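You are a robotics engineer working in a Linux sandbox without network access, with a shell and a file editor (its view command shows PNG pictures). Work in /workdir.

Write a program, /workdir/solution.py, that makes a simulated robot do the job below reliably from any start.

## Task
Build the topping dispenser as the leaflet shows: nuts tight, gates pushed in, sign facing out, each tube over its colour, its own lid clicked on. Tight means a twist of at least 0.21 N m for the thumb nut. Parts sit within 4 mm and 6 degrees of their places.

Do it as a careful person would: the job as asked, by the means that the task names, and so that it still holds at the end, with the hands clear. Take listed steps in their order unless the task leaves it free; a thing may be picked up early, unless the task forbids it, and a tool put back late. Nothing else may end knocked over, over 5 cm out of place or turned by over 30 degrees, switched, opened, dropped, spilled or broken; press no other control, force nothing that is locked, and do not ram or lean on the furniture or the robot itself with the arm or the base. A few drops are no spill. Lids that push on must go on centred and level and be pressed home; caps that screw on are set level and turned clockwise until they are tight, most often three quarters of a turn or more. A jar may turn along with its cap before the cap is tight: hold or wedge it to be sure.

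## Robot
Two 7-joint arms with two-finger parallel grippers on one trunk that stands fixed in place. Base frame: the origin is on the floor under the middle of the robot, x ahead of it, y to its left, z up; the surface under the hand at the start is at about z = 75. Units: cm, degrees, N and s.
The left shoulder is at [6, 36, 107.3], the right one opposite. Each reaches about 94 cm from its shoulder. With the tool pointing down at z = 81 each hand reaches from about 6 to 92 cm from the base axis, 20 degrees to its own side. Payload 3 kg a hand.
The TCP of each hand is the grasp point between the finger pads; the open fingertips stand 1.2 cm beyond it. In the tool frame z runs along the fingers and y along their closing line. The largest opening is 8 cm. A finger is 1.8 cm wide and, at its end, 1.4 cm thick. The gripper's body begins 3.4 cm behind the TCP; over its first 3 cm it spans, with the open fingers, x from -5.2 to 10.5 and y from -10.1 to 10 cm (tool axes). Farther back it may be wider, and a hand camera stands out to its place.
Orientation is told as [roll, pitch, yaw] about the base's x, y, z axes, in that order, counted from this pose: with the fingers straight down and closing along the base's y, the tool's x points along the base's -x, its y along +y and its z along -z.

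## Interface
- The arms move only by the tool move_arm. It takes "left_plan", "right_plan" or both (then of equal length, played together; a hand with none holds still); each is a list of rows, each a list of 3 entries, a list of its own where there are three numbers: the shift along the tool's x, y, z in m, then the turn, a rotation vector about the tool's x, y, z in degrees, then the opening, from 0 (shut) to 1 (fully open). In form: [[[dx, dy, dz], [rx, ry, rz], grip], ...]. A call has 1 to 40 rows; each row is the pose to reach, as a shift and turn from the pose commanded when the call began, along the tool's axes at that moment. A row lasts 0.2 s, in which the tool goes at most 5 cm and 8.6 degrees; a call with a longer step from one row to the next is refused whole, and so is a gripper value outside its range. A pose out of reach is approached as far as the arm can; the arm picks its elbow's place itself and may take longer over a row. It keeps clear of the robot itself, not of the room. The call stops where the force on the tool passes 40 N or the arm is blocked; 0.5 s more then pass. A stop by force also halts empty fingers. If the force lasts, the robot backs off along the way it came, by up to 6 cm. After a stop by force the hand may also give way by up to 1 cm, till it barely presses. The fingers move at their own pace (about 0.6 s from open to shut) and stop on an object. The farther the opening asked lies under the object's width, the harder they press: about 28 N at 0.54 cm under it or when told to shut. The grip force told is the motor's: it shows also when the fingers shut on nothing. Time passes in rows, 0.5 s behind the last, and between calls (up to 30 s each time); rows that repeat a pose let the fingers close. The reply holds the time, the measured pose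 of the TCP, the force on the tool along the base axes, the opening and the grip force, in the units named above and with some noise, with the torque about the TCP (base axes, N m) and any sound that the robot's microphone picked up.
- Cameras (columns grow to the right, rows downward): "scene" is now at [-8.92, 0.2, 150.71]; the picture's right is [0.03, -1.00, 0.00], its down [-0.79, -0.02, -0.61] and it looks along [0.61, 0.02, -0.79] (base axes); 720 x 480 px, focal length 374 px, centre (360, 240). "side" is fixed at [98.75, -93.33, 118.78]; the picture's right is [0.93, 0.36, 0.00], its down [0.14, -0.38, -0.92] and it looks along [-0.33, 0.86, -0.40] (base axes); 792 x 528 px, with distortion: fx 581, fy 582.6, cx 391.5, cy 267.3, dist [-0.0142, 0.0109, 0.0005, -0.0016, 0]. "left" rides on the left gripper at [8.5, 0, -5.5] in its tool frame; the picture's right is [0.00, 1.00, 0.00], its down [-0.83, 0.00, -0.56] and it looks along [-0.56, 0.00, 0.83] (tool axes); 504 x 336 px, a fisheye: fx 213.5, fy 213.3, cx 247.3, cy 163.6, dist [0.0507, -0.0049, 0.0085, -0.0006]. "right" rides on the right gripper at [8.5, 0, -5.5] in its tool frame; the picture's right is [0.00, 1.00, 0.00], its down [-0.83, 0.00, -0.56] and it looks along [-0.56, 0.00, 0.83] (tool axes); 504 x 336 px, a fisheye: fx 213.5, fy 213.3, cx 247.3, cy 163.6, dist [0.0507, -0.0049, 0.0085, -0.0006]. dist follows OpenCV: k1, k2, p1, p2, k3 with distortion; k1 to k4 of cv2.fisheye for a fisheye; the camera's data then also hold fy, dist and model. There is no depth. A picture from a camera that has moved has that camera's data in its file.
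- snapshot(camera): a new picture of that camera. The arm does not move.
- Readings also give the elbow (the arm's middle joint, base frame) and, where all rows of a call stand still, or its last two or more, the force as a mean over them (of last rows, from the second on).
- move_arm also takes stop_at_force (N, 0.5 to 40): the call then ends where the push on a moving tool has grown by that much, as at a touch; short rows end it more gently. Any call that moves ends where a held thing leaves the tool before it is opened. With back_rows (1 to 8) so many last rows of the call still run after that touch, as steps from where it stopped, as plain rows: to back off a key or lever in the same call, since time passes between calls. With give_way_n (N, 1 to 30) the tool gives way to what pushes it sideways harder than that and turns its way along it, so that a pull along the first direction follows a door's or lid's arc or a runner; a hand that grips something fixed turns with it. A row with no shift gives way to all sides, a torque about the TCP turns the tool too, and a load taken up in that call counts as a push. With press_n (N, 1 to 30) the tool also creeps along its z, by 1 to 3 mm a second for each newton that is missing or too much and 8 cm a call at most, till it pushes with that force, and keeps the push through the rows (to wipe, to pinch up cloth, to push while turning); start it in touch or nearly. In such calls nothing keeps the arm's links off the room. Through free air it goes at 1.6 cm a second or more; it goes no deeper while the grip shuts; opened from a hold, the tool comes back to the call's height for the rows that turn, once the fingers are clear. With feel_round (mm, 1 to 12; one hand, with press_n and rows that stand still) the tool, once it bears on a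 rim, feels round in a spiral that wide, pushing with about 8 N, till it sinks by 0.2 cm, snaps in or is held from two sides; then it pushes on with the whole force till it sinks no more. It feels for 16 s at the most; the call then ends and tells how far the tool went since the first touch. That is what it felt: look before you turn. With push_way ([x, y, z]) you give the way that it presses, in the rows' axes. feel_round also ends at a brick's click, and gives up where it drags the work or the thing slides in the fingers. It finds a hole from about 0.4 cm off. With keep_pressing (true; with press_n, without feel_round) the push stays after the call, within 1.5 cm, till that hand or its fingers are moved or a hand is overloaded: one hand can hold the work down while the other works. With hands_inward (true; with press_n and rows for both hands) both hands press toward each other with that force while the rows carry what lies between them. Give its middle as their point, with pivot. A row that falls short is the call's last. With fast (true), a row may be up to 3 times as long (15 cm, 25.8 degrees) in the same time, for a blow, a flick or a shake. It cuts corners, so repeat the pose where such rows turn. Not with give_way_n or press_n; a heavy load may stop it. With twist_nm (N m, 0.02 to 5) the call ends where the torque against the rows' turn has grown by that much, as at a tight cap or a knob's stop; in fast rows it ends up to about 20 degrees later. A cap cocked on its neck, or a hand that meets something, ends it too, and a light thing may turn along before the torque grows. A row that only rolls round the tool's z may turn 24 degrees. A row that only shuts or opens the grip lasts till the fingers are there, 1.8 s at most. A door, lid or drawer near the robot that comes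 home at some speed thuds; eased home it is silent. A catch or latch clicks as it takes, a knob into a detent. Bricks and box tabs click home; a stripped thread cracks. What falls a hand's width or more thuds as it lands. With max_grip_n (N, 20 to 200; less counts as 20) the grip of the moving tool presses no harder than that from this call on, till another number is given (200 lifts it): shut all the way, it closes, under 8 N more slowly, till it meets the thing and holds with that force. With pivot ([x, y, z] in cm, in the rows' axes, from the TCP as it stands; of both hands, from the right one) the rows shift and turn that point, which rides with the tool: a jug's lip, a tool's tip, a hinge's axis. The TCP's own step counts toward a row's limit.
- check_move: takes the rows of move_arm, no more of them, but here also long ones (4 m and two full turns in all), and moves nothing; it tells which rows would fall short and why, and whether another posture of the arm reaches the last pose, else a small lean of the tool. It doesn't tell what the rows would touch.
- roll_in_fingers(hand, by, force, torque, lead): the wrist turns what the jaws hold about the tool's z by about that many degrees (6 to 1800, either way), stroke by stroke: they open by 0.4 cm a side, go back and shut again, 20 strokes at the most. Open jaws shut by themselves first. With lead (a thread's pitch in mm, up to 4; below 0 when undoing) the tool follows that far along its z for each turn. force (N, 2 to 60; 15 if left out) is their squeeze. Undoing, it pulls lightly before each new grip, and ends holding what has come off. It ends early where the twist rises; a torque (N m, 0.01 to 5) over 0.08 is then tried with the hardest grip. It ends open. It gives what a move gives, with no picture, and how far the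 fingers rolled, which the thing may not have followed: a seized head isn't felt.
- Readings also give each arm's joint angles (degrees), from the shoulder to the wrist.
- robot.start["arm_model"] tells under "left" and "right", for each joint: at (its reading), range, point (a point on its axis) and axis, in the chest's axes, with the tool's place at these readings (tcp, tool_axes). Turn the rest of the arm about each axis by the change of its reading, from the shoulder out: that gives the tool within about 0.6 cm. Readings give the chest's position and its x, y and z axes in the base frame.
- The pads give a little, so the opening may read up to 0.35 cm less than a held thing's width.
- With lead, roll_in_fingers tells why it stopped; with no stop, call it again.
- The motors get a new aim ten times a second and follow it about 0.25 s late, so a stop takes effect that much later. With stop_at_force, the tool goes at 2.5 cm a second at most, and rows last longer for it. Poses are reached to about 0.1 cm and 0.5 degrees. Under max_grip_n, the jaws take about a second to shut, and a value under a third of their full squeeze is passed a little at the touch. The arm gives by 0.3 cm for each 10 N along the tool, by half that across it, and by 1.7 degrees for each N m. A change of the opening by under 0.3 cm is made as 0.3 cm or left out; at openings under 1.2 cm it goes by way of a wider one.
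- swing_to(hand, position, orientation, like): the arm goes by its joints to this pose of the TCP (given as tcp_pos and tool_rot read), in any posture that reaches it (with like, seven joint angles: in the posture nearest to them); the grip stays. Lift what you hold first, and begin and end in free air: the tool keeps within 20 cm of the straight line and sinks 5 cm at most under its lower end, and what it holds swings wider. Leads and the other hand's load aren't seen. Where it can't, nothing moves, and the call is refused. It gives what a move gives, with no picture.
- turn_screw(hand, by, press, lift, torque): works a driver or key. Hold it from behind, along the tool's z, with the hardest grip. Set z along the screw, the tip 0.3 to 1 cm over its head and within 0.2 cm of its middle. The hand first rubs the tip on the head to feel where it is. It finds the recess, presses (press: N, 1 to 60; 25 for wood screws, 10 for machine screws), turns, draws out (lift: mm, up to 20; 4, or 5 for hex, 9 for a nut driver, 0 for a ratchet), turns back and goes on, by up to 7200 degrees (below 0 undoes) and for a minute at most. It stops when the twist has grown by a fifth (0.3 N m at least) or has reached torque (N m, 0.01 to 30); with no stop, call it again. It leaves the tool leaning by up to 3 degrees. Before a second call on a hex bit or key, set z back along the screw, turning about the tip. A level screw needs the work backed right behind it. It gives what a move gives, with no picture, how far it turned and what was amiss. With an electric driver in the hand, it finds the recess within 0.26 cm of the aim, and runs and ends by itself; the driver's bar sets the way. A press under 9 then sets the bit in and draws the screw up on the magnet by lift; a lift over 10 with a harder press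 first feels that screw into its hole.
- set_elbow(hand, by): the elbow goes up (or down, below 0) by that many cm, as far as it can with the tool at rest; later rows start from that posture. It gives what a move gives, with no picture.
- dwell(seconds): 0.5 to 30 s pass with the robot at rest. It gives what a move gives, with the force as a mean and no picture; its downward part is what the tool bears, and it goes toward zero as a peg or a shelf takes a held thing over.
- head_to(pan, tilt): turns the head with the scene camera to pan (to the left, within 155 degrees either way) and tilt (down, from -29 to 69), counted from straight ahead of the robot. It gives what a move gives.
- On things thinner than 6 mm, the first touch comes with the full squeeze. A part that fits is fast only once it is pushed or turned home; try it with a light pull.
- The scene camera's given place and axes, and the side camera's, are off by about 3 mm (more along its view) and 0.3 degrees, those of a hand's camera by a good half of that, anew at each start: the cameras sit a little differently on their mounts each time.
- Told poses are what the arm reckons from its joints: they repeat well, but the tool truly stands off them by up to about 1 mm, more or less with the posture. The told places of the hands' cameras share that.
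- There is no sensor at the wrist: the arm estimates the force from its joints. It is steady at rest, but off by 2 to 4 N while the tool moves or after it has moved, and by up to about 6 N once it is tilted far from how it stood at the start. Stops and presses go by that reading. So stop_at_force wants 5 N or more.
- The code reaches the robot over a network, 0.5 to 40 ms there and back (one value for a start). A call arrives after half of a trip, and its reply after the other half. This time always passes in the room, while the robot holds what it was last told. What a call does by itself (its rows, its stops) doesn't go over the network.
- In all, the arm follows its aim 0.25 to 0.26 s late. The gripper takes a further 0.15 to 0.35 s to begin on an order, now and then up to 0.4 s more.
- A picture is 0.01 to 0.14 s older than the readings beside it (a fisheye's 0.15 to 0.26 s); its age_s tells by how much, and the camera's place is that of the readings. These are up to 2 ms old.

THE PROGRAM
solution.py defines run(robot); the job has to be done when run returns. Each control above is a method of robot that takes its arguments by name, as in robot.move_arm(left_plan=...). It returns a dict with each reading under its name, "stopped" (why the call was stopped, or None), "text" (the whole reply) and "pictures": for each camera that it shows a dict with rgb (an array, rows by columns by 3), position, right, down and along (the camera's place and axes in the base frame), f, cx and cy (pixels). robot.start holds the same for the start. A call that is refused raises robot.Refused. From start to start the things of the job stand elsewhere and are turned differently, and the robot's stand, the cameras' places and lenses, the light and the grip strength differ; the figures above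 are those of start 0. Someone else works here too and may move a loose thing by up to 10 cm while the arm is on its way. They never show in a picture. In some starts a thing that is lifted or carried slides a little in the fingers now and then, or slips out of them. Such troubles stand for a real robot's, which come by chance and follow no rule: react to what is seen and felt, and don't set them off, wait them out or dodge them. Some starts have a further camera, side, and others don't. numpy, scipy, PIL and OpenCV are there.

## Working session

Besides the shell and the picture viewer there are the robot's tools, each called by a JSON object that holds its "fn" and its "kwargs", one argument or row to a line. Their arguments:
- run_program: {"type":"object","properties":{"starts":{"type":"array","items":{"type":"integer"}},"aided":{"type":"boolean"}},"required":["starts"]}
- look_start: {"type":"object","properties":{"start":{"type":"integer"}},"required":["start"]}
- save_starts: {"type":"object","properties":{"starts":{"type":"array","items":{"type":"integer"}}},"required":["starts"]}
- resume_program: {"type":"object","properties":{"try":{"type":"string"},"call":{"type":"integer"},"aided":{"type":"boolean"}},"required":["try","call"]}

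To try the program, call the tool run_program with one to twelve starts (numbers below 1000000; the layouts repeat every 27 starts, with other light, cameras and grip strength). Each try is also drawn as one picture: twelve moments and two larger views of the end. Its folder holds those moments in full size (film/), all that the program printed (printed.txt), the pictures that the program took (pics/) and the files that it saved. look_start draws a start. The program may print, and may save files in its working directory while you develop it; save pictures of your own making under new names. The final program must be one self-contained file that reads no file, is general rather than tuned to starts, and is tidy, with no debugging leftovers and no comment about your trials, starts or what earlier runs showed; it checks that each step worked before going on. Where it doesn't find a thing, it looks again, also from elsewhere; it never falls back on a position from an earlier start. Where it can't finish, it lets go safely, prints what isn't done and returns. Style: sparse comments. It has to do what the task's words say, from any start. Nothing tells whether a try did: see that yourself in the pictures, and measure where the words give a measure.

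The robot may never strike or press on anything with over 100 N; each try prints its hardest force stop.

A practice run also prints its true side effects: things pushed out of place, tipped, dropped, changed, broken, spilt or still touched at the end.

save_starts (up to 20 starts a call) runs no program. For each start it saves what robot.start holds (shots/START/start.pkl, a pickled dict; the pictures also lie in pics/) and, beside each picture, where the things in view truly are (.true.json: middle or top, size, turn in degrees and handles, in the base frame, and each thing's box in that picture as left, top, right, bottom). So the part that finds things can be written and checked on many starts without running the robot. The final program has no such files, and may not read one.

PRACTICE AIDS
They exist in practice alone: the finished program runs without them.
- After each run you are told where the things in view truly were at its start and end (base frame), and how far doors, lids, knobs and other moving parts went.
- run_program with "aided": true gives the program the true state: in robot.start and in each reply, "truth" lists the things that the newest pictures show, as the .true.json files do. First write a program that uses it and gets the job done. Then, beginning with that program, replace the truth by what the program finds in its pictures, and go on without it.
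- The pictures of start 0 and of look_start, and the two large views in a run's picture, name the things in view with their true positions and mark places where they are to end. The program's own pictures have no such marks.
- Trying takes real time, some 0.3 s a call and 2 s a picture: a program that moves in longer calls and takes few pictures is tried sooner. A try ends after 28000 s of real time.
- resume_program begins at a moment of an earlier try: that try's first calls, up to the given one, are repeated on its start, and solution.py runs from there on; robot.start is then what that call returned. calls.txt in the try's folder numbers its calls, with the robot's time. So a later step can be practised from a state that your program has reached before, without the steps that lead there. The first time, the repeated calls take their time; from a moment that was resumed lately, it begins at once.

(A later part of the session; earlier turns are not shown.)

View /tmp/m.png

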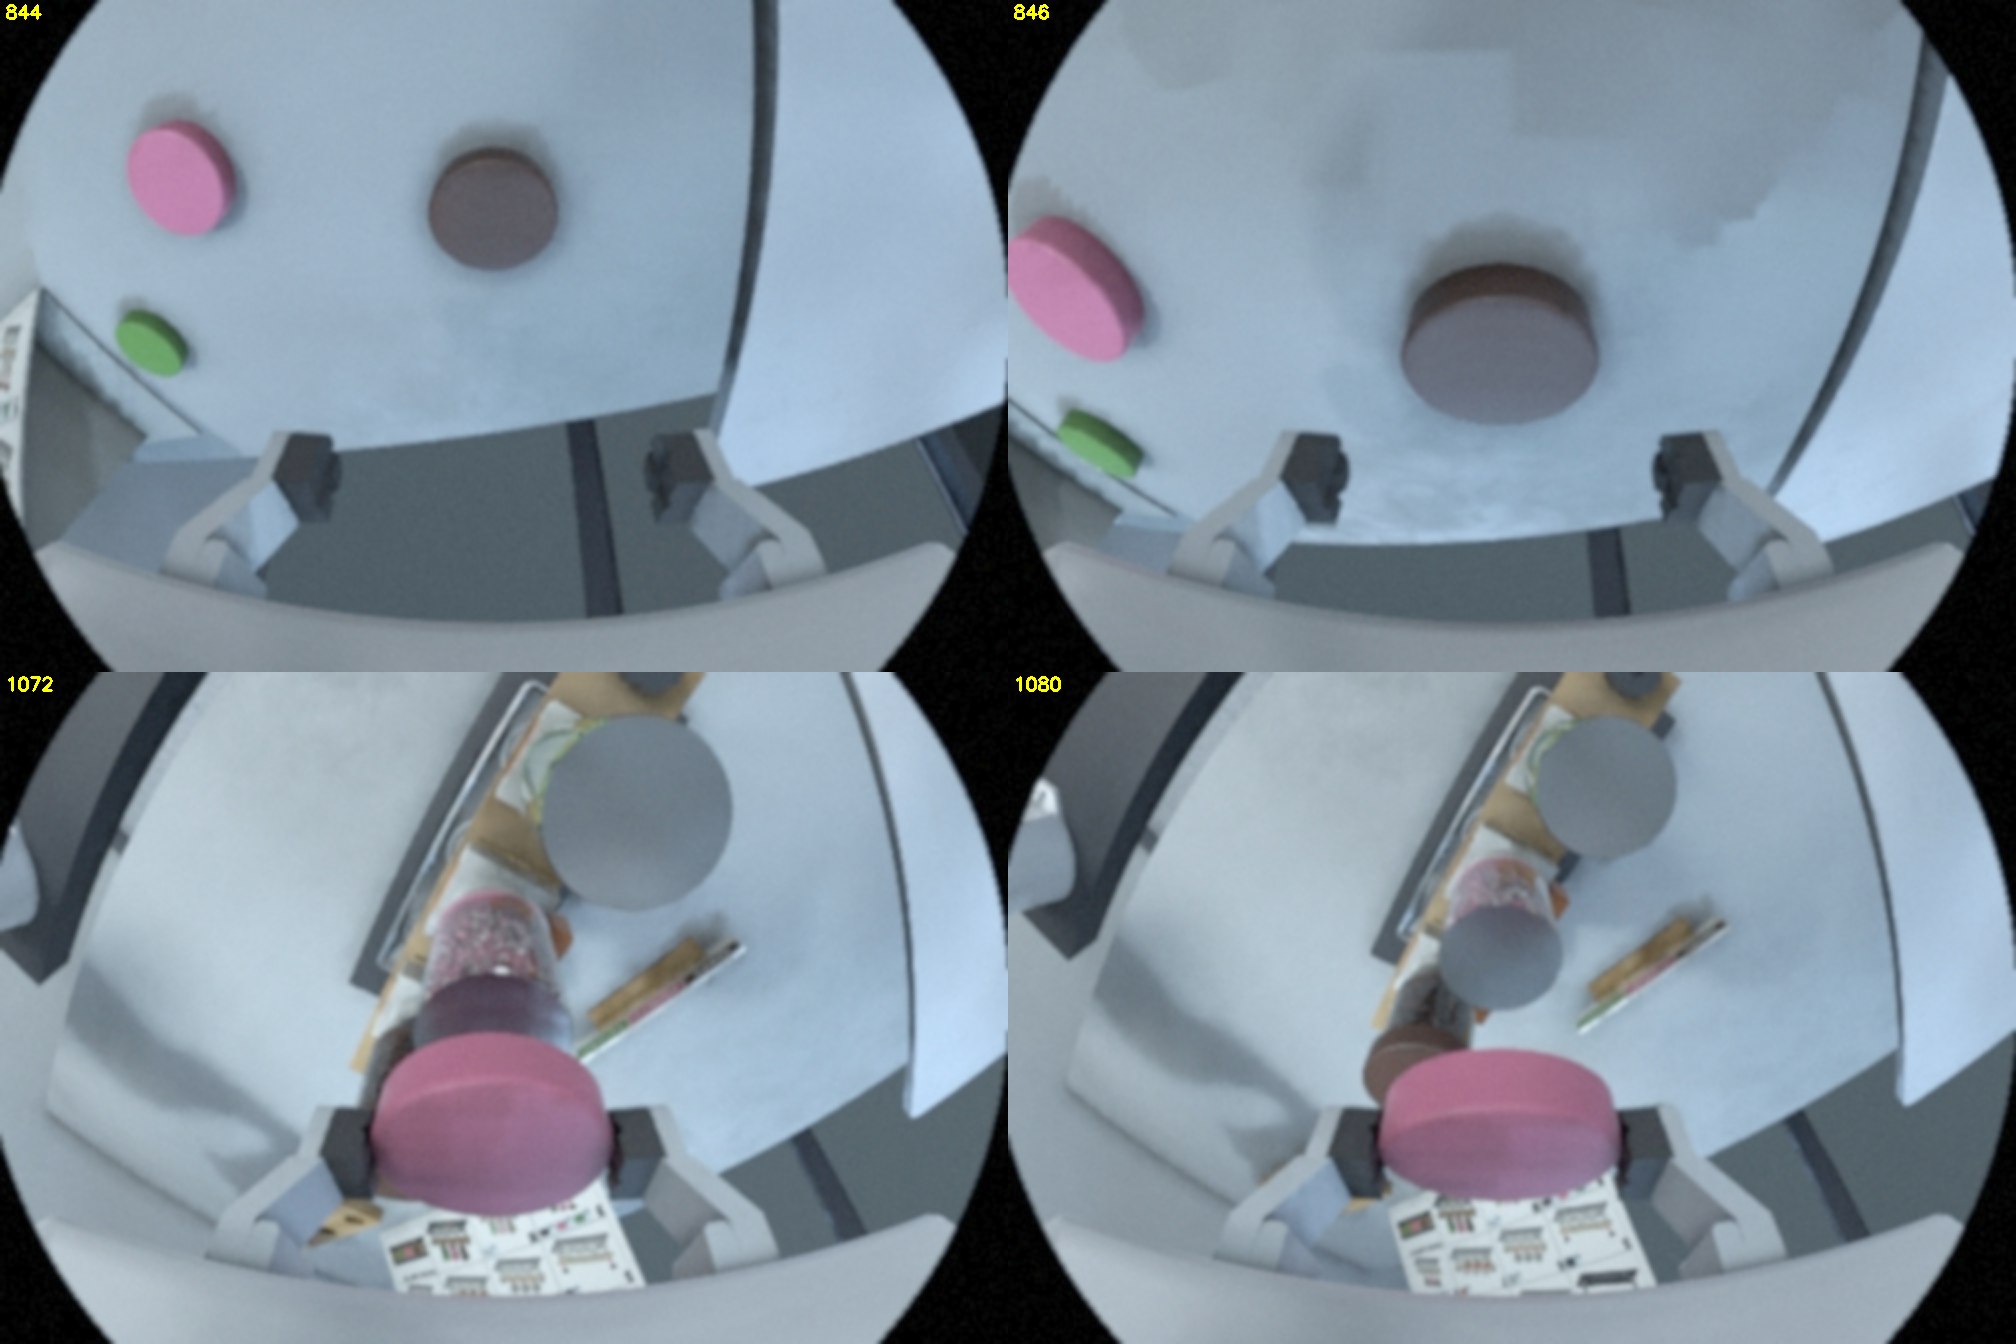

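```bash
cd /workdir && ls && wc -l src/* && cat src/90_run.py
```

```text
benches
build.py
dev
pics
runs
shots
solution.py
src
start0
view
   310 src/10_geometry.py
   269 src/20_parts.py
   300 src/30_view.py
   228 src/40_find.py
   142 src/45_bench.py
   435 src/50_arm.py
   572 src/60_plan.py
   615 src/70_handle.py
   292 src/90_run.py
  3163 total


# ---------------------------------------------------------------- the leaflet's steps

ATTEMPTS = 10
SIGN_TRIES = sorted(np.linspace(-0.52, 0.52, 9), key=abs)
OUTLINES = {TRAY: HALF_BUILT, BRIDGE: HALF_BUILT, TUBE: BUILT}


class Builder(Worker):
    def __init__(self, robot):
        super().__init__(robot)
        self.fitted = {}

    def survey(self):
        tour = self.tour()
        for hand, views in tour.items():
            align_with_fingertips(views)
            hand.mount = inverse(views[0].tool) @ views[0].pose
            hand.grey = np.median([view.grey for view in views], axis=0)
            for view in views:
                view.grey = hand.grey
        views = sum(tour.values(), [])
        bench = Bench(views)
        bench.things += bench.search(LARGE + SMALL, views, bench.things)
        self.bench = self.rig.bench = bench
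        for kind in (Counter(LARGE + SMALL) - Counter(thing.kind for thing in bench.things)).elements():
            missing = Thing(kind, bench.table.pose)
            self.find_again(missing)
            bench.things.append(missing)
        holder = bench.the(HOLDER)
        bench.things.append(Thing(SIGN, holder.pose @ IN_HOLDER, parent=holder))
        for hand, own in tour.items():
            own += self.look_round(hand, bench.the(STAND).centre + (0, 10 * hand.side, 0))
        views = sum(tour.values(), [])
        for thing in bench.every(*LARGE, *SMALL):
            self.refit(thing, views)
        calibrate(list(tour.values()), bench.things)
        for hand, own in tour.items():
            log("mount", difference(np.eye(4), inverse(hand.mount) @ inverse(own[0].tool) @ own[0].pose), len(own))  #DEV
            hand.mount = inverse(own[0].tool) @ own[0].pose
        tubes = sorted(bench.every(TUBE), key=lambda tube: pinkness(tube, views, bench.things))
        for tube, flavour in zip(tubes, ("green", "brown", "pink")):
            tube.flavour = flavour
        self.planner = Planner(self.rig)

    def draw_post(self, draw):
        """Slides the stand by a post, lifting that end a little so that it doesn't dig in. Tells whether it did."""
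        rig, stand = self.rig, self.bench.the(STAND)
        for _ in range(3):
            draw = replace(draw, start=stand.pose)
            if np.linalg.norm(post_of(draw.poses[-1], draw.side) - post_of(stand.pose, draw.side)) < 0.7:
                return True
            hand, path = self.planner.post_grip(draw)
            if not hand or self.planner.in_the_way(draw.poses, 0.5):
                break
            rig.make_ready(hand)
            rig.travel(hand, raised(path[0], 9), FULLY_OPEN)
            if self.confirm(stand, hand):
                rig.set_jaws(hand, 4)
                if rig.move(hand, path[0], 0.5, stop_at_force=8) and apart(hand.pose, path[0])[0] > 0.5:
                    raise Trouble("the fingers met something beside the post")
                rig.set_jaws(hand, 0)
                log("  draw", draw.course.__name__, hand.name, P(stand.pose), P(draw.poses[-1]), hand.gap)  #DEV
                if abs(hand.gap - POST_WIDTH) < 0.5:
                    lifted = [raised(tool, POST_LIFT) for tool in path[:1] * 2 + path]
                    rig.play({hand: lifted + path[-1:] * 2}, max_grip_n=FIRM)
                    self.bench.relocate(stand, draw.poses[np.argmin([apart(tool, hand.pose)[0] for tool in path])])
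                rig.set_jaws(hand, 4)
                rig.move(hand, raised(hand.pose, 6), 1)
                self.measure_stand(hand)
                return post_travel(stand.pose, draw.poses[-1]) < 8
        return False

    def keep_within_reach(self, outline, reserved):
        for thing in self.bench.loose:
            if self.planner.shut_in(thing, outline):
                self.clear_away(thing, reserved)

    def place_stand(self):
        """Brings the stand to where both hands will reach its front, clearing its way first."""
        stand, planner = self.bench.the(STAND), self.planner
        for _ in range(5):
            if planner.in_reach(stand.pose, 0.5) and planner.suits_holder(stand.pose, 0.7):
                break
            draws, blocking = planner.stand_move()
            planner.dispenser.pose = draws[-1].goal
            log(" stand", P(stand.pose), [(d.course.__name__, d.side, P(d.poses[-1])) for d in draws], [thing.kind.name for thing in blocking])  #DEV
            reserved = [Thing(STAND, pose) for pose in passed_by(draws)[::-3]]
            for thing in sorted(blocking, key=lambda each: each.kind not in LARGE):
                if thing in planner.in_the_way(passed_by(draws)):
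                    self.clear_away(thing, reserved)
            self.keep_within_reach(HALF_BUILT, reserved)
            for draw in draws:
                if not self.draw_post(draw):
                    break
        else:
            raise Trouble("the stand doesn't come within reach")
        planner.dispenser.pose = stand.pose

    def read_sign(self, sign, holder):
        """Measures where the sign stands and which way it faces."""
        views = self.look_round(self.nearer_hand(sign.centre), sign.centre)
        if not self.refit(holder, views):
            self.find_again(holder)
        blockers = self.bench.blockers(sign)
        labels = [colourfulness(holder.pose @ turn(z=yaw) @ IN_HOLDER, views, blockers) for yaw in (0, 180)]
        log("  labels", labels)  #DEV
        if labels[1] > labels[0]:
            self.bench.relocate(holder, holder.pose @ turn(z=180))
            if self.planner.holder_home is not None:
                self.planner.holder_home = self.planner.holder_home @ turn(z=180)
        self.refit(sign, views)

    def clamp_sign(self, sign, stand):
        """Takes the sign between both hands, as one hand round it would not fit under the bridge."""
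        rig, wide, above = self.rig, self.planner.sign_team(stand.pose, 1), self.planner.over_sign(sign.pose)
        self.planner.sign_tries.append(sign.pose)
        for hand in rig.hands:
            rig.park(hand)
        for hand in rig.file_in(above) or rig.hands:
            rig.travel(hand, above[hand], FULLY_OPEN)
        if not self.refit(sign, [rig.look(hand) for hand in rig.hands], FIXED, FAINT):
            raise Trouble("the sign isn't where it was")
        if rig.carry(wide, between(raised(sign.pose, 4), sign.pose, 0.4, 5), stop_at_force=8):
            raise Trouble("the fingers met something beside the sign")
        slack = self.squeeze(wide, sign)
        for wider in (0.5, 0.2, 0, -0.1, -0.2):
            team = self.planner.sign_team(stand.pose, wider)
            rig.carry(team, [sign.pose] * 3)
            log("  squeeze", wider, self.squeeze(team, sign) - slack, [hand.gap for hand in team])  #DEV
            if wider <= 0 and self.squeeze(team, sign) - slack > 6:
                return team
        rig.carry(wide, [sign.pose] * 2)
        raise Trouble("the sign isn't between the fingers")

    def squeeze(self, team, sign):
        return np.mean([np.sign(offset[0, 3]) * hand.reading("contact_force") @ sign.pose[:3, 0]
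                        for hand, offset in team.items()])

    def lead_sign(self, team, sign, seat, ends, **options):
        """Moves the sign till its two ends stand off their places as given. Tells how far it stops above that."""
        _, askew, aslant = np.degrees((ends[1] - ends[-1]) / SIGN_LENGTH)
        goal = sign.pose = seat.pose() @ shift(*(ends[1] + ends[-1]) / 2) @ turn(y=-aslant, z=askew)
        changes = {hand: difference(hand.pose, goal @ offset) for hand, offset in team.items()}
        self.rig.play({hand: [nudged(hand.pose, change * k / 8) for k in range(1, 9)] for hand, change in changes.items()},
                      **options)
        return max(hand.pose[2, 3] - (goal @ offset)[2, 3] for hand, offset in team.items())

    def walk_in(self, team, sign, seat, first):
        """Lets the sign into its slot end by end, trying each at several places across the mouth."""
        ends = {side: np.array([-0.3 * first, 0, seat.depth + 0.4]) for side in (first, -first)}
        lead = partial(self.lead_sign, team, sign, seat, ends)
        for end in ends.values():
            for across in SIGN_TRIES:
                end[1] = across
                lead()
                end[2] = seat.depth - 0.6
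                short = lead(stop_at_force=7)
                log("  sign", first, across, short, self.squeeze(team, sign), [hand.reading("contact_force") for hand in team])  #DEV
                if short < 0.3:
                    break
                end[2] = seat.depth + 0.4
                lead()
            else:
                return False
            ends[1][0] = ends[-1][0] = 0.07 * first
        ends[1][::2] = ends[-1][::2] = 0, 0.12
        return lead(stop_at_force=9) < 0.5

    def lower_sign(self, team, sign, seat):
        """Carries the sign to a slot and lets it in. Tells whether it is seen there."""
        rig = self.rig
        path = rig.route(team, raised(sign.pose, 2), seat.pose(3), sign)
        if path is None:
            return False
        rig.carry(team, between(sign.pose, raised(sign.pose, 2), 0.4, 5) + path)
        sign.parent = None
        for first in (1, -1, 1):
            held = sign.pose = seat.pose(seat.depth + 0.7)
            rig.carry(team, [held] * 4)
            views = [rig.look(hand) for hand in team]
            self.refit(seat.parent, views, least=SURE)
            self.refit(sign, views, CLAMPED, SEEN, own_axes=True)
            if (self.walk_in({hand: inverse(sign.pose) @ held @ team[hand] for hand in team}, sign, seat, first)
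                    and self.sticking_out(sign, seat, [rig.look(hand) for hand in team]) < 0.7):
                sign.parent = seat.parent
                return True
        return False

    def fit_sign(self):
        rig, planner = self.rig, self.planner
        sign, holder, stand = map(self.bench.the, (SIGN, HOLDER, STAND))
        self.measure_stand(*rig.hands)
        self.read_sign(sign, holder)
        if not (planner.sign_in_reach(sign.pose, 0.4) and planner.sign_way(sign.pose)):
            self.relay(holder, lambda: planner.holder_move(1.5, 0.9, 0.4))
            self.read_sign(sign, holder)
        team = self.clamp_sign(sign, stand)
        for seat in (Seat(stand, IN_CLIPS, 1.2), Seat(holder, IN_HOLDER, 1.0)):
            if self.lower_sign(team, sign, seat):
                break
        wide = planner.sign_team(stand.pose, 1)
        for _ in range(2):
            rig.carry(wide, [sign.pose] * 2)
        rig.carry(wide, between(sign.pose, sign.pose @ shift(0, -0.5, 5), 0.7, 5))
        sign.pose = seat.pose()
        if sign.parent is not stand or not any(self.in_place(sign, hand) for hand in team):
            raise Trouble("the sign isn't in its clips")

    def return_holder(self):
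        if self.planner.holder_home is not None:
            grasp = self.fetch(self.bench.the(HOLDER), partial(self.planner.site, pose=self.planner.holder_home))
            self.put_down(grasp.hand, grasp.goal)

    def fit(self, kind, place, parent, offset, depth, finish=None, **options):
        parent = self.bench.the(STAND) if parent is STAND else self.fitted[parent]
        seat, thing = Seat(parent, shift(*offset), depth, **options), self.fitted.get((kind, place))
        if thing and not self.in_place(thing, self.nearer_hand(thing.centre), seat.stiff):
            del self.fitted[kind, place]
            thing.parent = None
            self.find_again(thing)
        if (kind, place) not in self.fitted:
            if kind in OUTLINES:
                self.keep_within_reach(OUTLINES[kind], [])
            spare = [each for each in self.bench.every(kind) if not each.parent and each.flavour in (None, FLAVOURS[place + 1])]
            strays = list(filter(self.bench.the(STAND).bears, self.bench.loose))
            for stray in strays:
                if stray not in spare:
                    self.clear_away(stray, [])
            self.rig.heard = ""
            self.fitted[kind, place] = self.install([each for each in spare if each in strays] or spare, seat)
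        if finish:
            finish(self.fitted[kind, place])

    def steps(self):
        def step(kind, *arguments, **options):
            return kind.name, partial(self.fit, kind, *arguments, **options)

        yield "finding the parts", self.survey
        yield "stand", self.place_stand
        yield step(TRAY, 0, STAND, (0, ROW_Y, BASE_TOP), 0.4)
        for k in COLUMNS:
            yield step(CUP, k, (TRAY, 0), (k * PITCH, 0, TRAY_FLOOR), 0.5)
        yield step(BRIDGE, 0, STAND, (0, ROW_Y, POST_TOP), 2.3)
        for k in SIDES:
            yield step(NUT, k, (BRIDGE, 0), (k * POST_X, 0, 1.2), 1.12, self.tighten, stiff=1.1)
        for k in COLUMNS:
            yield step(VALVE, k, (BRIDGE, 0), (k * PITCH, 0, -1), 2.2)
        for k in COLUMNS:
            yield step(GATE, k, (VALVE, k), (0, -0.65, 2.76), 5.03, axis=(0, 1, 0), gripping=True)
        for k in COLUMNS:
            yield step(TUBE, k, (VALVE, k), (0, 0, 4.04), 1.46)
        for k, lid in zip(COLUMNS, LIDS):
            yield step(lid, 0, (TUBE, k), (0, 0, 8.4), 0.8, self.click, stiff=0.15)
        yield "sign", self.fit_sign
        yield "putting the sign's holder back", self.return_holder

    def persist(self, step):
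        self.blanks.clear()
        for hand in self.rig.hands:
            hand.failures.clear()
        for attempt in range(ATTEMPTS):
            try:
                if attempt and self.planner:
                    self.recover()
                return step()
            except Exception:
                log("TROUBLE", sys.exc_info()[1] if sys.exc_info()[0] is Trouble else traceback.format_exc())  #DEV
                if attempt == ATTEMPTS - 1:
                    raise

    def withdraw(self):
        for hand, action in itertools.product(self.rig.hands, (self.set_aside, self.lower_load, self.rig.park)):
            with contextlib.suppress(Trouble):
                action(hand)

    def build(self):
        steps = list(self.steps())
        for number, (name, step) in enumerate(steps):
            if skip(self, name): continue  #DEV
            try:
                self.persist(step)
            except Exception as trouble:
                print(f"Stopped, because {trouble}. Not done: {', '.join(name for name, _ in steps[number:])}.")
                break
        if self.bench:
            self.withdraw()


def run(robot):
    Builder(robot).build()
```

```bash
cd /workdir && sed -n 1,330p src/70_handle.py
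```

```text
# ---------------------------------------------------------------- handling parts

SURVEY = [(x, pitch, ys) for x, pitch in ((70, 0), (60, 15), (41, 20)) for ys in ((38, -12), (12, -38))]
NUT_TORQUE, NUT_LEAD = 0.3, 1.25
SCREWING = [(270, squeeze) for squeeze in (20,) * 9 + (30, 40, 50, 60, 60)]
UNSCREWING = [(-270, 60)] * 2
BRACE_FORCES = (29, 26, 23, 20)
SLOT_TRIES = ((0, 0, 0.4), (0, 0.12, 0.4), (0, -0.1, 0.4), (0.15, 0, 0.45), (-0.15, 0, 0.45), (0, 0, 0.8))  # x, z, lag
IN_HAND = (0.1, 0.03, 0, 0, 0, 0)
SUNK = (0, 0.03, 0.3, 0, 4, 0)
SLID = (0.3, 0.03, 0.3, 1, 4, 0.5)
HOLDS = ((0, IN_HAND, 6, 0), (0, SUNK, 24, 0.1), (0, SLID, 24, 0.17), (1.2, SLID, 24, 0.22), (2.4, SLID, 24, 0.22))
IN_PLACE = (0.12, 0.12, 0, 0, 0, 1)
FIXED = (0.001, 0.001, 0, 0, 0, 0)
CLAMPED = (0.08, 0, 0.4, 0, 2, 0)
IN_SLOT = (0.2, 0.2, 0, 0, 0, 1)


class Worker:
    """Looks at parts, takes them, puts them down and fits them."""

    def __init__(self, robot):
        self.rig, self.blanks = Rig(robot), []
        self.bench = self.planner = None

    def tour(self, height=107):
        """Takes pictures of the whole table with both hands, from above everything."""
        rig, views = self.rig, {hand: [] for hand in self.rig.hands}
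        for hand in rig.hands:
            if self.bench:
                rig.park(hand)
            hand.opening = FULLY_OPEN
        rig.play({hand: between(hand.pose, raised(hand.pose, 108 - hand.pose[2, 3]), 3, 7) for hand in rig.hands})
        for x, pitch, ys in SURVEY:
            goals = {hand: pointing_down((x, y, height), 0, pitch) for hand, y in zip(rig.hands, ys)}
            rig.play({hand: between(hand.pose, goal, 3.5, 7) + [goal] for hand, goal in goals.items()})
            for hand in rig.hands:
                views[hand].append(rig.look(hand))
        return views

    def refit(self, thing, views, sigma=ON_TABLE, least=POSSIBLE, own_axes=False):
        """Refines a thing's pose and tells whether it was seen where it is expected."""
        kind, parts = thing.kind, [thing]
        if kind is HOLDER:
            kind, parts = self.bench.whole(thing), [thing, *self.bench.riders(thing)]
        look = partial(examine, kind, views=views, others=self.bench.others(*parts), sigma=sigma, own_axes=own_axes)
        guesses = [swivelled(thing.pose, thing.centre, yaw) for yaw in ((0, 30, 60) if kind.twins and sigma is ON_TABLE else (0,))]
        seen = max(*[look(guess, reach=15, starts=100) for guess in guesses], look(thing.pose, reach=4), key=score_of)
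        if sigma is ON_TABLE and apart(thing.pose, seen.pose)[0] > 0.5:
            seen = max(seen, look(seen.pose, reach=15, starts=100), key=score_of)
        log("  refit", thing.kind.name, P(seen.pose), difference(thing.pose, seen.pose), seen.score)  #DEV
        if seen.score < least:
            return False
        self.bench.relocate(thing, seen.pose)
        thing.score = seen.score
        return True

    def look_round(self, hand, point, closely=False):
        """Views of a point from some sides."""
        views, heights = [], (10, 14, 20, 33) if closely else (20, 33)
        self.rig.make_ready(hand)
        for yaw in (0, -70, 70):
            out = unit((point - hand.shoulder) * (1, 1, 0))
            heading = np.degrees(np.arctan2(out[1], out[0])) + yaw
            for back, pitch, height in itertools.product((0, 6, -8, 12, -16, 20), (0, 20), heights):
                pose = pointing_down((*(point - back * out)[:2], TABLE_Z + height), heading, pitch)
                own = hand.balls(pose, FULLY_OPEN)
                if (hand.slack(pose) > 1 and self.rig.rooms(own, [self.bench.wall, *self.bench.things]).min() > 2
                        and self.rig.route(hand.alone, hand.pose, pose)):
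                    self.rig.travel(hand, pose, FULLY_OPEN)
                    views.append(self.rig.look(hand))
                    break
        if not views and apart(hand.pose, hand.rest)[0] > 5:
            self.rig.park(hand)
            return self.look_round(hand, point)
        return views or [self.rig.look(hand)]

    def nearer_hand(self, point):
        return self.rig.hands[int(point[1] < 0)]

    def find_again(self, thing, astray=()):
        """Looks at a thing's last place, then at likely places round it and all over the table, till it is clearly seen.

        Neighbours that it may have knocked astray are looked for too.
        """
        bench, views, visited, unseen = self.bench, [], [], []
        kind, known = bench.whole(thing), bench.others(thing, *bench.riders(thing), *self.rig.lost, *astray)

        def inspect(guess, closely=False):
            if closely or all(np.linalg.norm(guess.centre - place) > 10 for place in visited):
                visited.append(guess.centre)
                fresh = self.look_round(self.nearer_hand(guess.centre), guess.centre, closely)
                for other in [] if astray else self.unseen_round(guess, fresh, known):
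                    known.remove(other)
                    unseen.append(other)
                views.extend(view.without(known) for view in fresh)
            found = bench.best_near(guess, views, known)  #DEV
            log("  searched", kind.name, guess.centre, [(P(each.pose), round(float(each.score), 2)) for each in (guess, found)]); return found  #DEV
            return bench.best_near(guess, views, known)

        def credit(found):
            return found.score * 0.85 ** sum(np.linalg.norm(found.centre - place) < 2.5 for place in self.blanks)

        def likelihood(found):
            return credit(found) + 0.1 * (np.linalg.norm(found.centre - visited[0]) < 1.5)

        seen = [inspect(Thing(kind, thing.pose))]
        for reach, enough in ((28, CLEAR), (150, SURE)):
            if max(map(credit, seen)) < enough:
                if reach > 28:
                    views.extend(view.without(known) for own in self.tour(110).values() for view in own)
                guesses = bench.guesses(kind, views, known, thing.centre, reach)
                for guess in [each for k, each in enumerate(guesses) if not any(map(each.is_near, guesses[:k]))][:5]:
                    if max(map(credit, seen)) < min(CLEAR, 1.8 * guess.score):
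                        seen.append(inspect(guess))
        seen.sort(key=likelihood, reverse=True)
        if seen[0].score < 0.6 and thing.kind in SMALL:
            seen = [inspect(each, True) for k, each in enumerate(seen[:3])
                    if likelihood(each) >= 0.8 * likelihood(seen[0]) and not any(map(each.is_near, seen[:k]))]
        elif thing.kind in LARGE and cdist([seen[0].centre], visited).min() > 10:
            seen.append(inspect(seen[0]))
        best = max(seen, key=likelihood)
        if best.score < (SURE if astray else np.interp(np.linalg.norm(best.centre - visited[0]), (0.5, 2.5), (FAINT, SEEN))):
            raise Trouble(f"the {kind.name} can't be found")
        bench.relocate(thing, best.pose)
        thing.score = best.score
        self.round_up([other for other in unseen if not best.covers(other)])

    def round_up(self, astray):
        for k, thing in enumerate(astray):
            try:
                self.find_again(thing, astray[k:])
            except Trouble:
                self.blanks.append(thing.centre)

    def neighbours(self, thing, reach):
        return [other for other in self.bench.loose if other is not thing and np.linalg.norm(other.centre - thing.centre) < reach]

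    def unseen_round(self, thing, views, known):
        return [other for other in self.neighbours(thing, 12 + thing.kind.shape.radius)
                if other in known and not self.refit(other, views, least=SEEN)]

    def has_gone(self, thing, view):
        """Refines a thing's pose. Tells whether its place is in sight and newly found empty."""
        return (not self.refit(thing, [view], least=SURE)
                and all(np.linalg.norm(thing.centre - place) > 0.1 for place in self.blanks)
                and view.sees(thing.surface(60), self.bench.blockers(thing)).mean() > 0.5
                and examine(self.bench.whole(thing), thing.pose, [view], self.bench.others(thing)).score < POSSIBLE)

    def measure_stand(self, *hands):
        stand = self.bench.the(STAND)
        views = [view for hand in hands for view in self.look_round(hand, stand.centre)]
        if not self.refit(stand, views, least=SURE):
            self.find_again(stand)
        for bridge in self.bench.every(BRIDGE):
            if bridge.parent:
                self.refit(bridge, views, IN_PLACE)
        return views

    def outmatched(self, thing, view):
        """Whether a picture shows a thing more clearly at another place near by."""
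        kind, known = self.bench.whole(thing), self.bench.others(thing, *self.bench.riders(thing))
        return any(guess.score > thing.score + 0.08 and np.linalg.norm(guess.centre - Thing(kind, thing.pose).centre) > 0.7
                   for guess in self.bench.guesses(kind, [view], known, thing.centre, kind.shape.radius + 11))

    def confirm(self, thing, hand):
        """Looks at a thing from where the hand is. Tells whether it is still about where it was."""
        before, score, view = thing.pose, thing.score, self.rig.look(hand)
        gone = [other for other in self.neighbours(thing, 13) if self.has_gone(other, view)]
        seen = self.refit(thing, [view], least=min(0.6 * score, SEEN))
        seen = seen and sum(map(thing.is_near, self.bench.every(thing.kind))) == 1
        distance, angle = apart(before, thing.pose)
        if not seen or ((thing.score < 0.8 * score or distance > 0.5) and self.outmatched(thing, view)):
            self.find_again(thing)
            if apart(before, thing.pose)[0] < 0.3:
                thing.score = FAINT  # it is there, but hard to see from that side
            return False
        self.round_up(gone)
        return not gone and distance < 0.8 and (angle < 6 or not thing.kind.period)

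    def missed(self, hand, thing, how):
        hand.failures.append(hand.pose)
        self.blanks.append(thing.centre)
        self.rig.lost.append(thing)
        raise Trouble(f"{how} the {thing.kind.name}")

    def reach_down(self, hand, thing, goal, step, force):
        if self.rig.move(hand, goal, step, stop_at_force=force) and apart(hand.pose, goal)[0] > 0.25:
            self.missed(hand, thing, "the fingers met something over")

    def take(self, thing, plan):
        """Takes a thing by the grasp that plan() gives, following it if it has been moved."""
        rig = self.rig
        for _ in range(8):
            grasp = plan()
            if grasp is None and thing.kind in (*SMALL, BRIDGE) and self.work_loose(thing):
                continue
            if grasp is None:
                self.blanks.append(thing.centre)
                rig.lost.append(thing)
                raise Trouble(f"there is no way to take the {thing.kind.name}")
            hand, tool = grasp.hand, thing.pose @ grasp.take
            log(" take", thing.kind.name, P(thing.pose), hand.name, grasp.grip, "lean %.0f" % lean_of(tool), grasp.cost)  #DEV
            tips = over_table(hand.balls(tool, grasp.grip.width)) + TABLE_Z
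            hover = thing.surface()[:, 2].max() + 2.2 - tips
            rig.make_ready(hand)
            above, end = raised(tool, max(hover + 5, TABLE_Z + 12 - tips)), grasp.goal @ inverse(grasp.hold)
            if not (rig.stops(hand, hand.pose, above) and rig.stops(hand, above, raised(end, 6), thing, grasp.hold)):
                log("  no way", bool(rig.stops(hand, hand.pose, above)))  #DEV
                hand.failures.append(tool)
                continue
            rig.travel(hand, above, FULLY_OPEN)
            if self.confirm(thing, hand):
                self.reach_down(hand, thing, raised(thing.pose @ grasp.take, hover), 0.5, 14)
                if self.confirm(thing, hand):
                    break
        else:
            self.missed(hand, thing, "the camera can't make out")
        if thing.kind is HOLDER and self.planner.holder_home is None:
            self.planner.holder_home = thing.pose
        tool = thing.pose @ grasp.take
        rig.set_jaws(hand, grasp.grip.width + grasp.grip.play)
        self.reach_down(hand, thing, raised(tool, hover - 1.5), 0.5, 14)
        self.reach_down(hand, thing, tool, 0.35, 6)
        rig.settle_at(hand, tool)
        rig.set_jaws(hand, 0, GENTLE if thing.kind in SMALL else FIRM)
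        log("  gripped", hand.gap, hand.reading("grasp_force"), hand.reading("contact_force"), difference(tool, hand.pose))  #DEV
        width = grasp.grip.width
        if not (0.3 if grasp.grip.rough else max(width - 0.5, 0.2 * width)) < hand.gap < width + 0.3:
            rig.set_jaws(hand, max(hand.gap + 0.6, grasp.grip.width + grasp.grip.play))
            self.missed(hand, thing, "the fingers didn't shut well on")
        miss = difference(np.eye(4), inverse(hand.pose) @ tool) * (1, 0, 1, 0, 1, 0)
        hand.load, hand.hold = thing, nudged(np.eye(4), miss) @ grasp.hold
        hand.grip = replace(grasp.grip, width=min(width, hand.gap + 0.3))
        rig.move(hand, raised(tool, thing.kind.lift), 0.6)
        return grasp

    def check_hold(self, hand, view):
        """Measures how the load lies in the fingers."""
        options = []
        for sag, sigma, reach, doubt in HOLDS:
            guess = shift(*-sag * hand.pose[2, :3]) @ hand.hold
            hold, score = fit(hand.load.kind.shape, guess, [view.in_tool_frame()], sigma, (), reach,
                              inverse(guess)[:3, 3], 12 * reach)
            options.append((score - (doubt or min(apart(hand.hold, hold)[0] ** 2 * 4, 0.12)), hold))
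        hold = max(options, key=lambda option: option[0])[1]
        log("  hold", difference(hand.hold, options[0][1])[:2], options[0][0], *([] if hold is options[0][1] else [x for s, h in options[1:] for x in ("SLID", difference(hand.hold, h), s)]), "gap", hand.gap)  #DEV
        hand.hold = hold
        self.bench.relocate(hand.load, hand.pose @ hold)

    def release(self, hand):
        hand.load = None
        self.rig.set_jaws(hand, hand.gap + 0.2 + min(hand.grip.play, 1))
        self.rig.move(hand, raised(hand.pose, 4), 0.8)

    def put_down(self, hand, goal):
        rig, thing = self.rig, hand.load
        rig.travel(hand, raised(goal @ inverse(hand.hold), 1.5 * thing.kind.lift))
        self.check_hold(hand, rig.look(hand))
        tool = goal @ inverse(hand.hold)
        if not rig.move(hand, raised(tool, 0.4), 0.4, stop_at_force=6):
            rig.move(hand, raised(tool, -0.1), 0.15, stop_at_force=6)
        if hand.pose[2, 3] > tool[2, 3] + 0.8:
            raise Trouble(f"something is in the way under the {thing.kind.name}")
        self.release(hand)
        self.bench.relocate(thing, thing.kind.settled(goal))

    def set_aside(self, hand):
        if hand.load:
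            self.put_down(hand, self.planner.parking(hand))

    def lower_load(self, hand):
        """Lets the load down on whatever is under it."""
        if hand.load:
            self.rig.move(hand, raised(hand.pose, TABLE_Z - hand.load.surface()[:, 2].min()), 0.3, stop_at_force=6)
            self.release(hand)

    def relay(self, thing, plan):
        grasp = self.take(thing, plan)
        self.put_down(grasp.hand, grasp.goal)

    def turn_over(self, thing):
        """Turns a long part over by passing it from hand to hand."""
        rig, grasps = self.rig, []

        def plan():
            grasps[:] = self.planner.handover(thing)
            return grasps[0]

        self.take(thing, plan)
        giver, taker = [grasp.hand for grasp in grasps]
        rig.travel(giver, grasps[0].goal @ inverse(giver.hold))
        self.check_hold(giver, rig.look(giver))
        tool = thing.pose @ grasps[1].take
        rig.travel(taker, tool @ shift(z=-7), FULLY_OPEN)
        if not rig.move(taker, tool, 0.5, stop_at_force=10):
            rig.set_jaws(taker, 0)
        if abs(taker.gap - giver.gap) < 0.4:
            taker.load, taker.hold, taker.grip, giver.load = thing, inverse(taker.pose) @ thing.pose, grasps[1].grip, None
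        empty = taker if giver.load else giver
        rig.set_jaws(empty, FULLY_OPEN)
        rig.move(empty, empty.pose @ shift(z=-7), 1)
        rig.park(empty)
        self.set_aside(rig.other(empty))

    def clear_away(self, thing, reserved):
        self.make_room(thing, reserved)
        if thing.kind in LARGE and not self.planner.stopover(thing, reserved=reserved):
            place, tenants = self.planner.vacancy(thing, reserved)
            for other in tenants:
                self.clear_away(other, [*reserved, place, *[Thing(ELBOW_ROOM, each.pose) for each in (thing, place)]])
        self.relay(thing, lambda: self.planner.stopover(thing, reserved=reserved))

    def make_room(self, thing, reserved=()):
        reserved = [*reserved, Thing(ELBOW_ROOM, shift(*thing.centre))]
        for other in self.planner.crowders(thing):
            self.relay(other, lambda: self.planner.stopover(other, reserved=reserved))

    def work_loose(self, thing):
        """Slides a part that lies where no grasp fits, or makes room for that. Tells whether it did."""
        if not self.planner.site(thing).open() and (stroke := self.planner.stroke(thing)):
            self.nudge(thing, stroke)
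            return True
        reserved = [Thing(ELBOW_ROOM, shift(*thing.centre))]
        for other in sorted(self.bench.loose, key=lambda each: np.linalg.norm(each.centre - thing.centre)):
            if 0 < np.linalg.norm(other.centre - thing.centre) < 12 and self.planner.stopover(other, reserved=reserved):
                self.clear_away(other, reserved)
                return True
```

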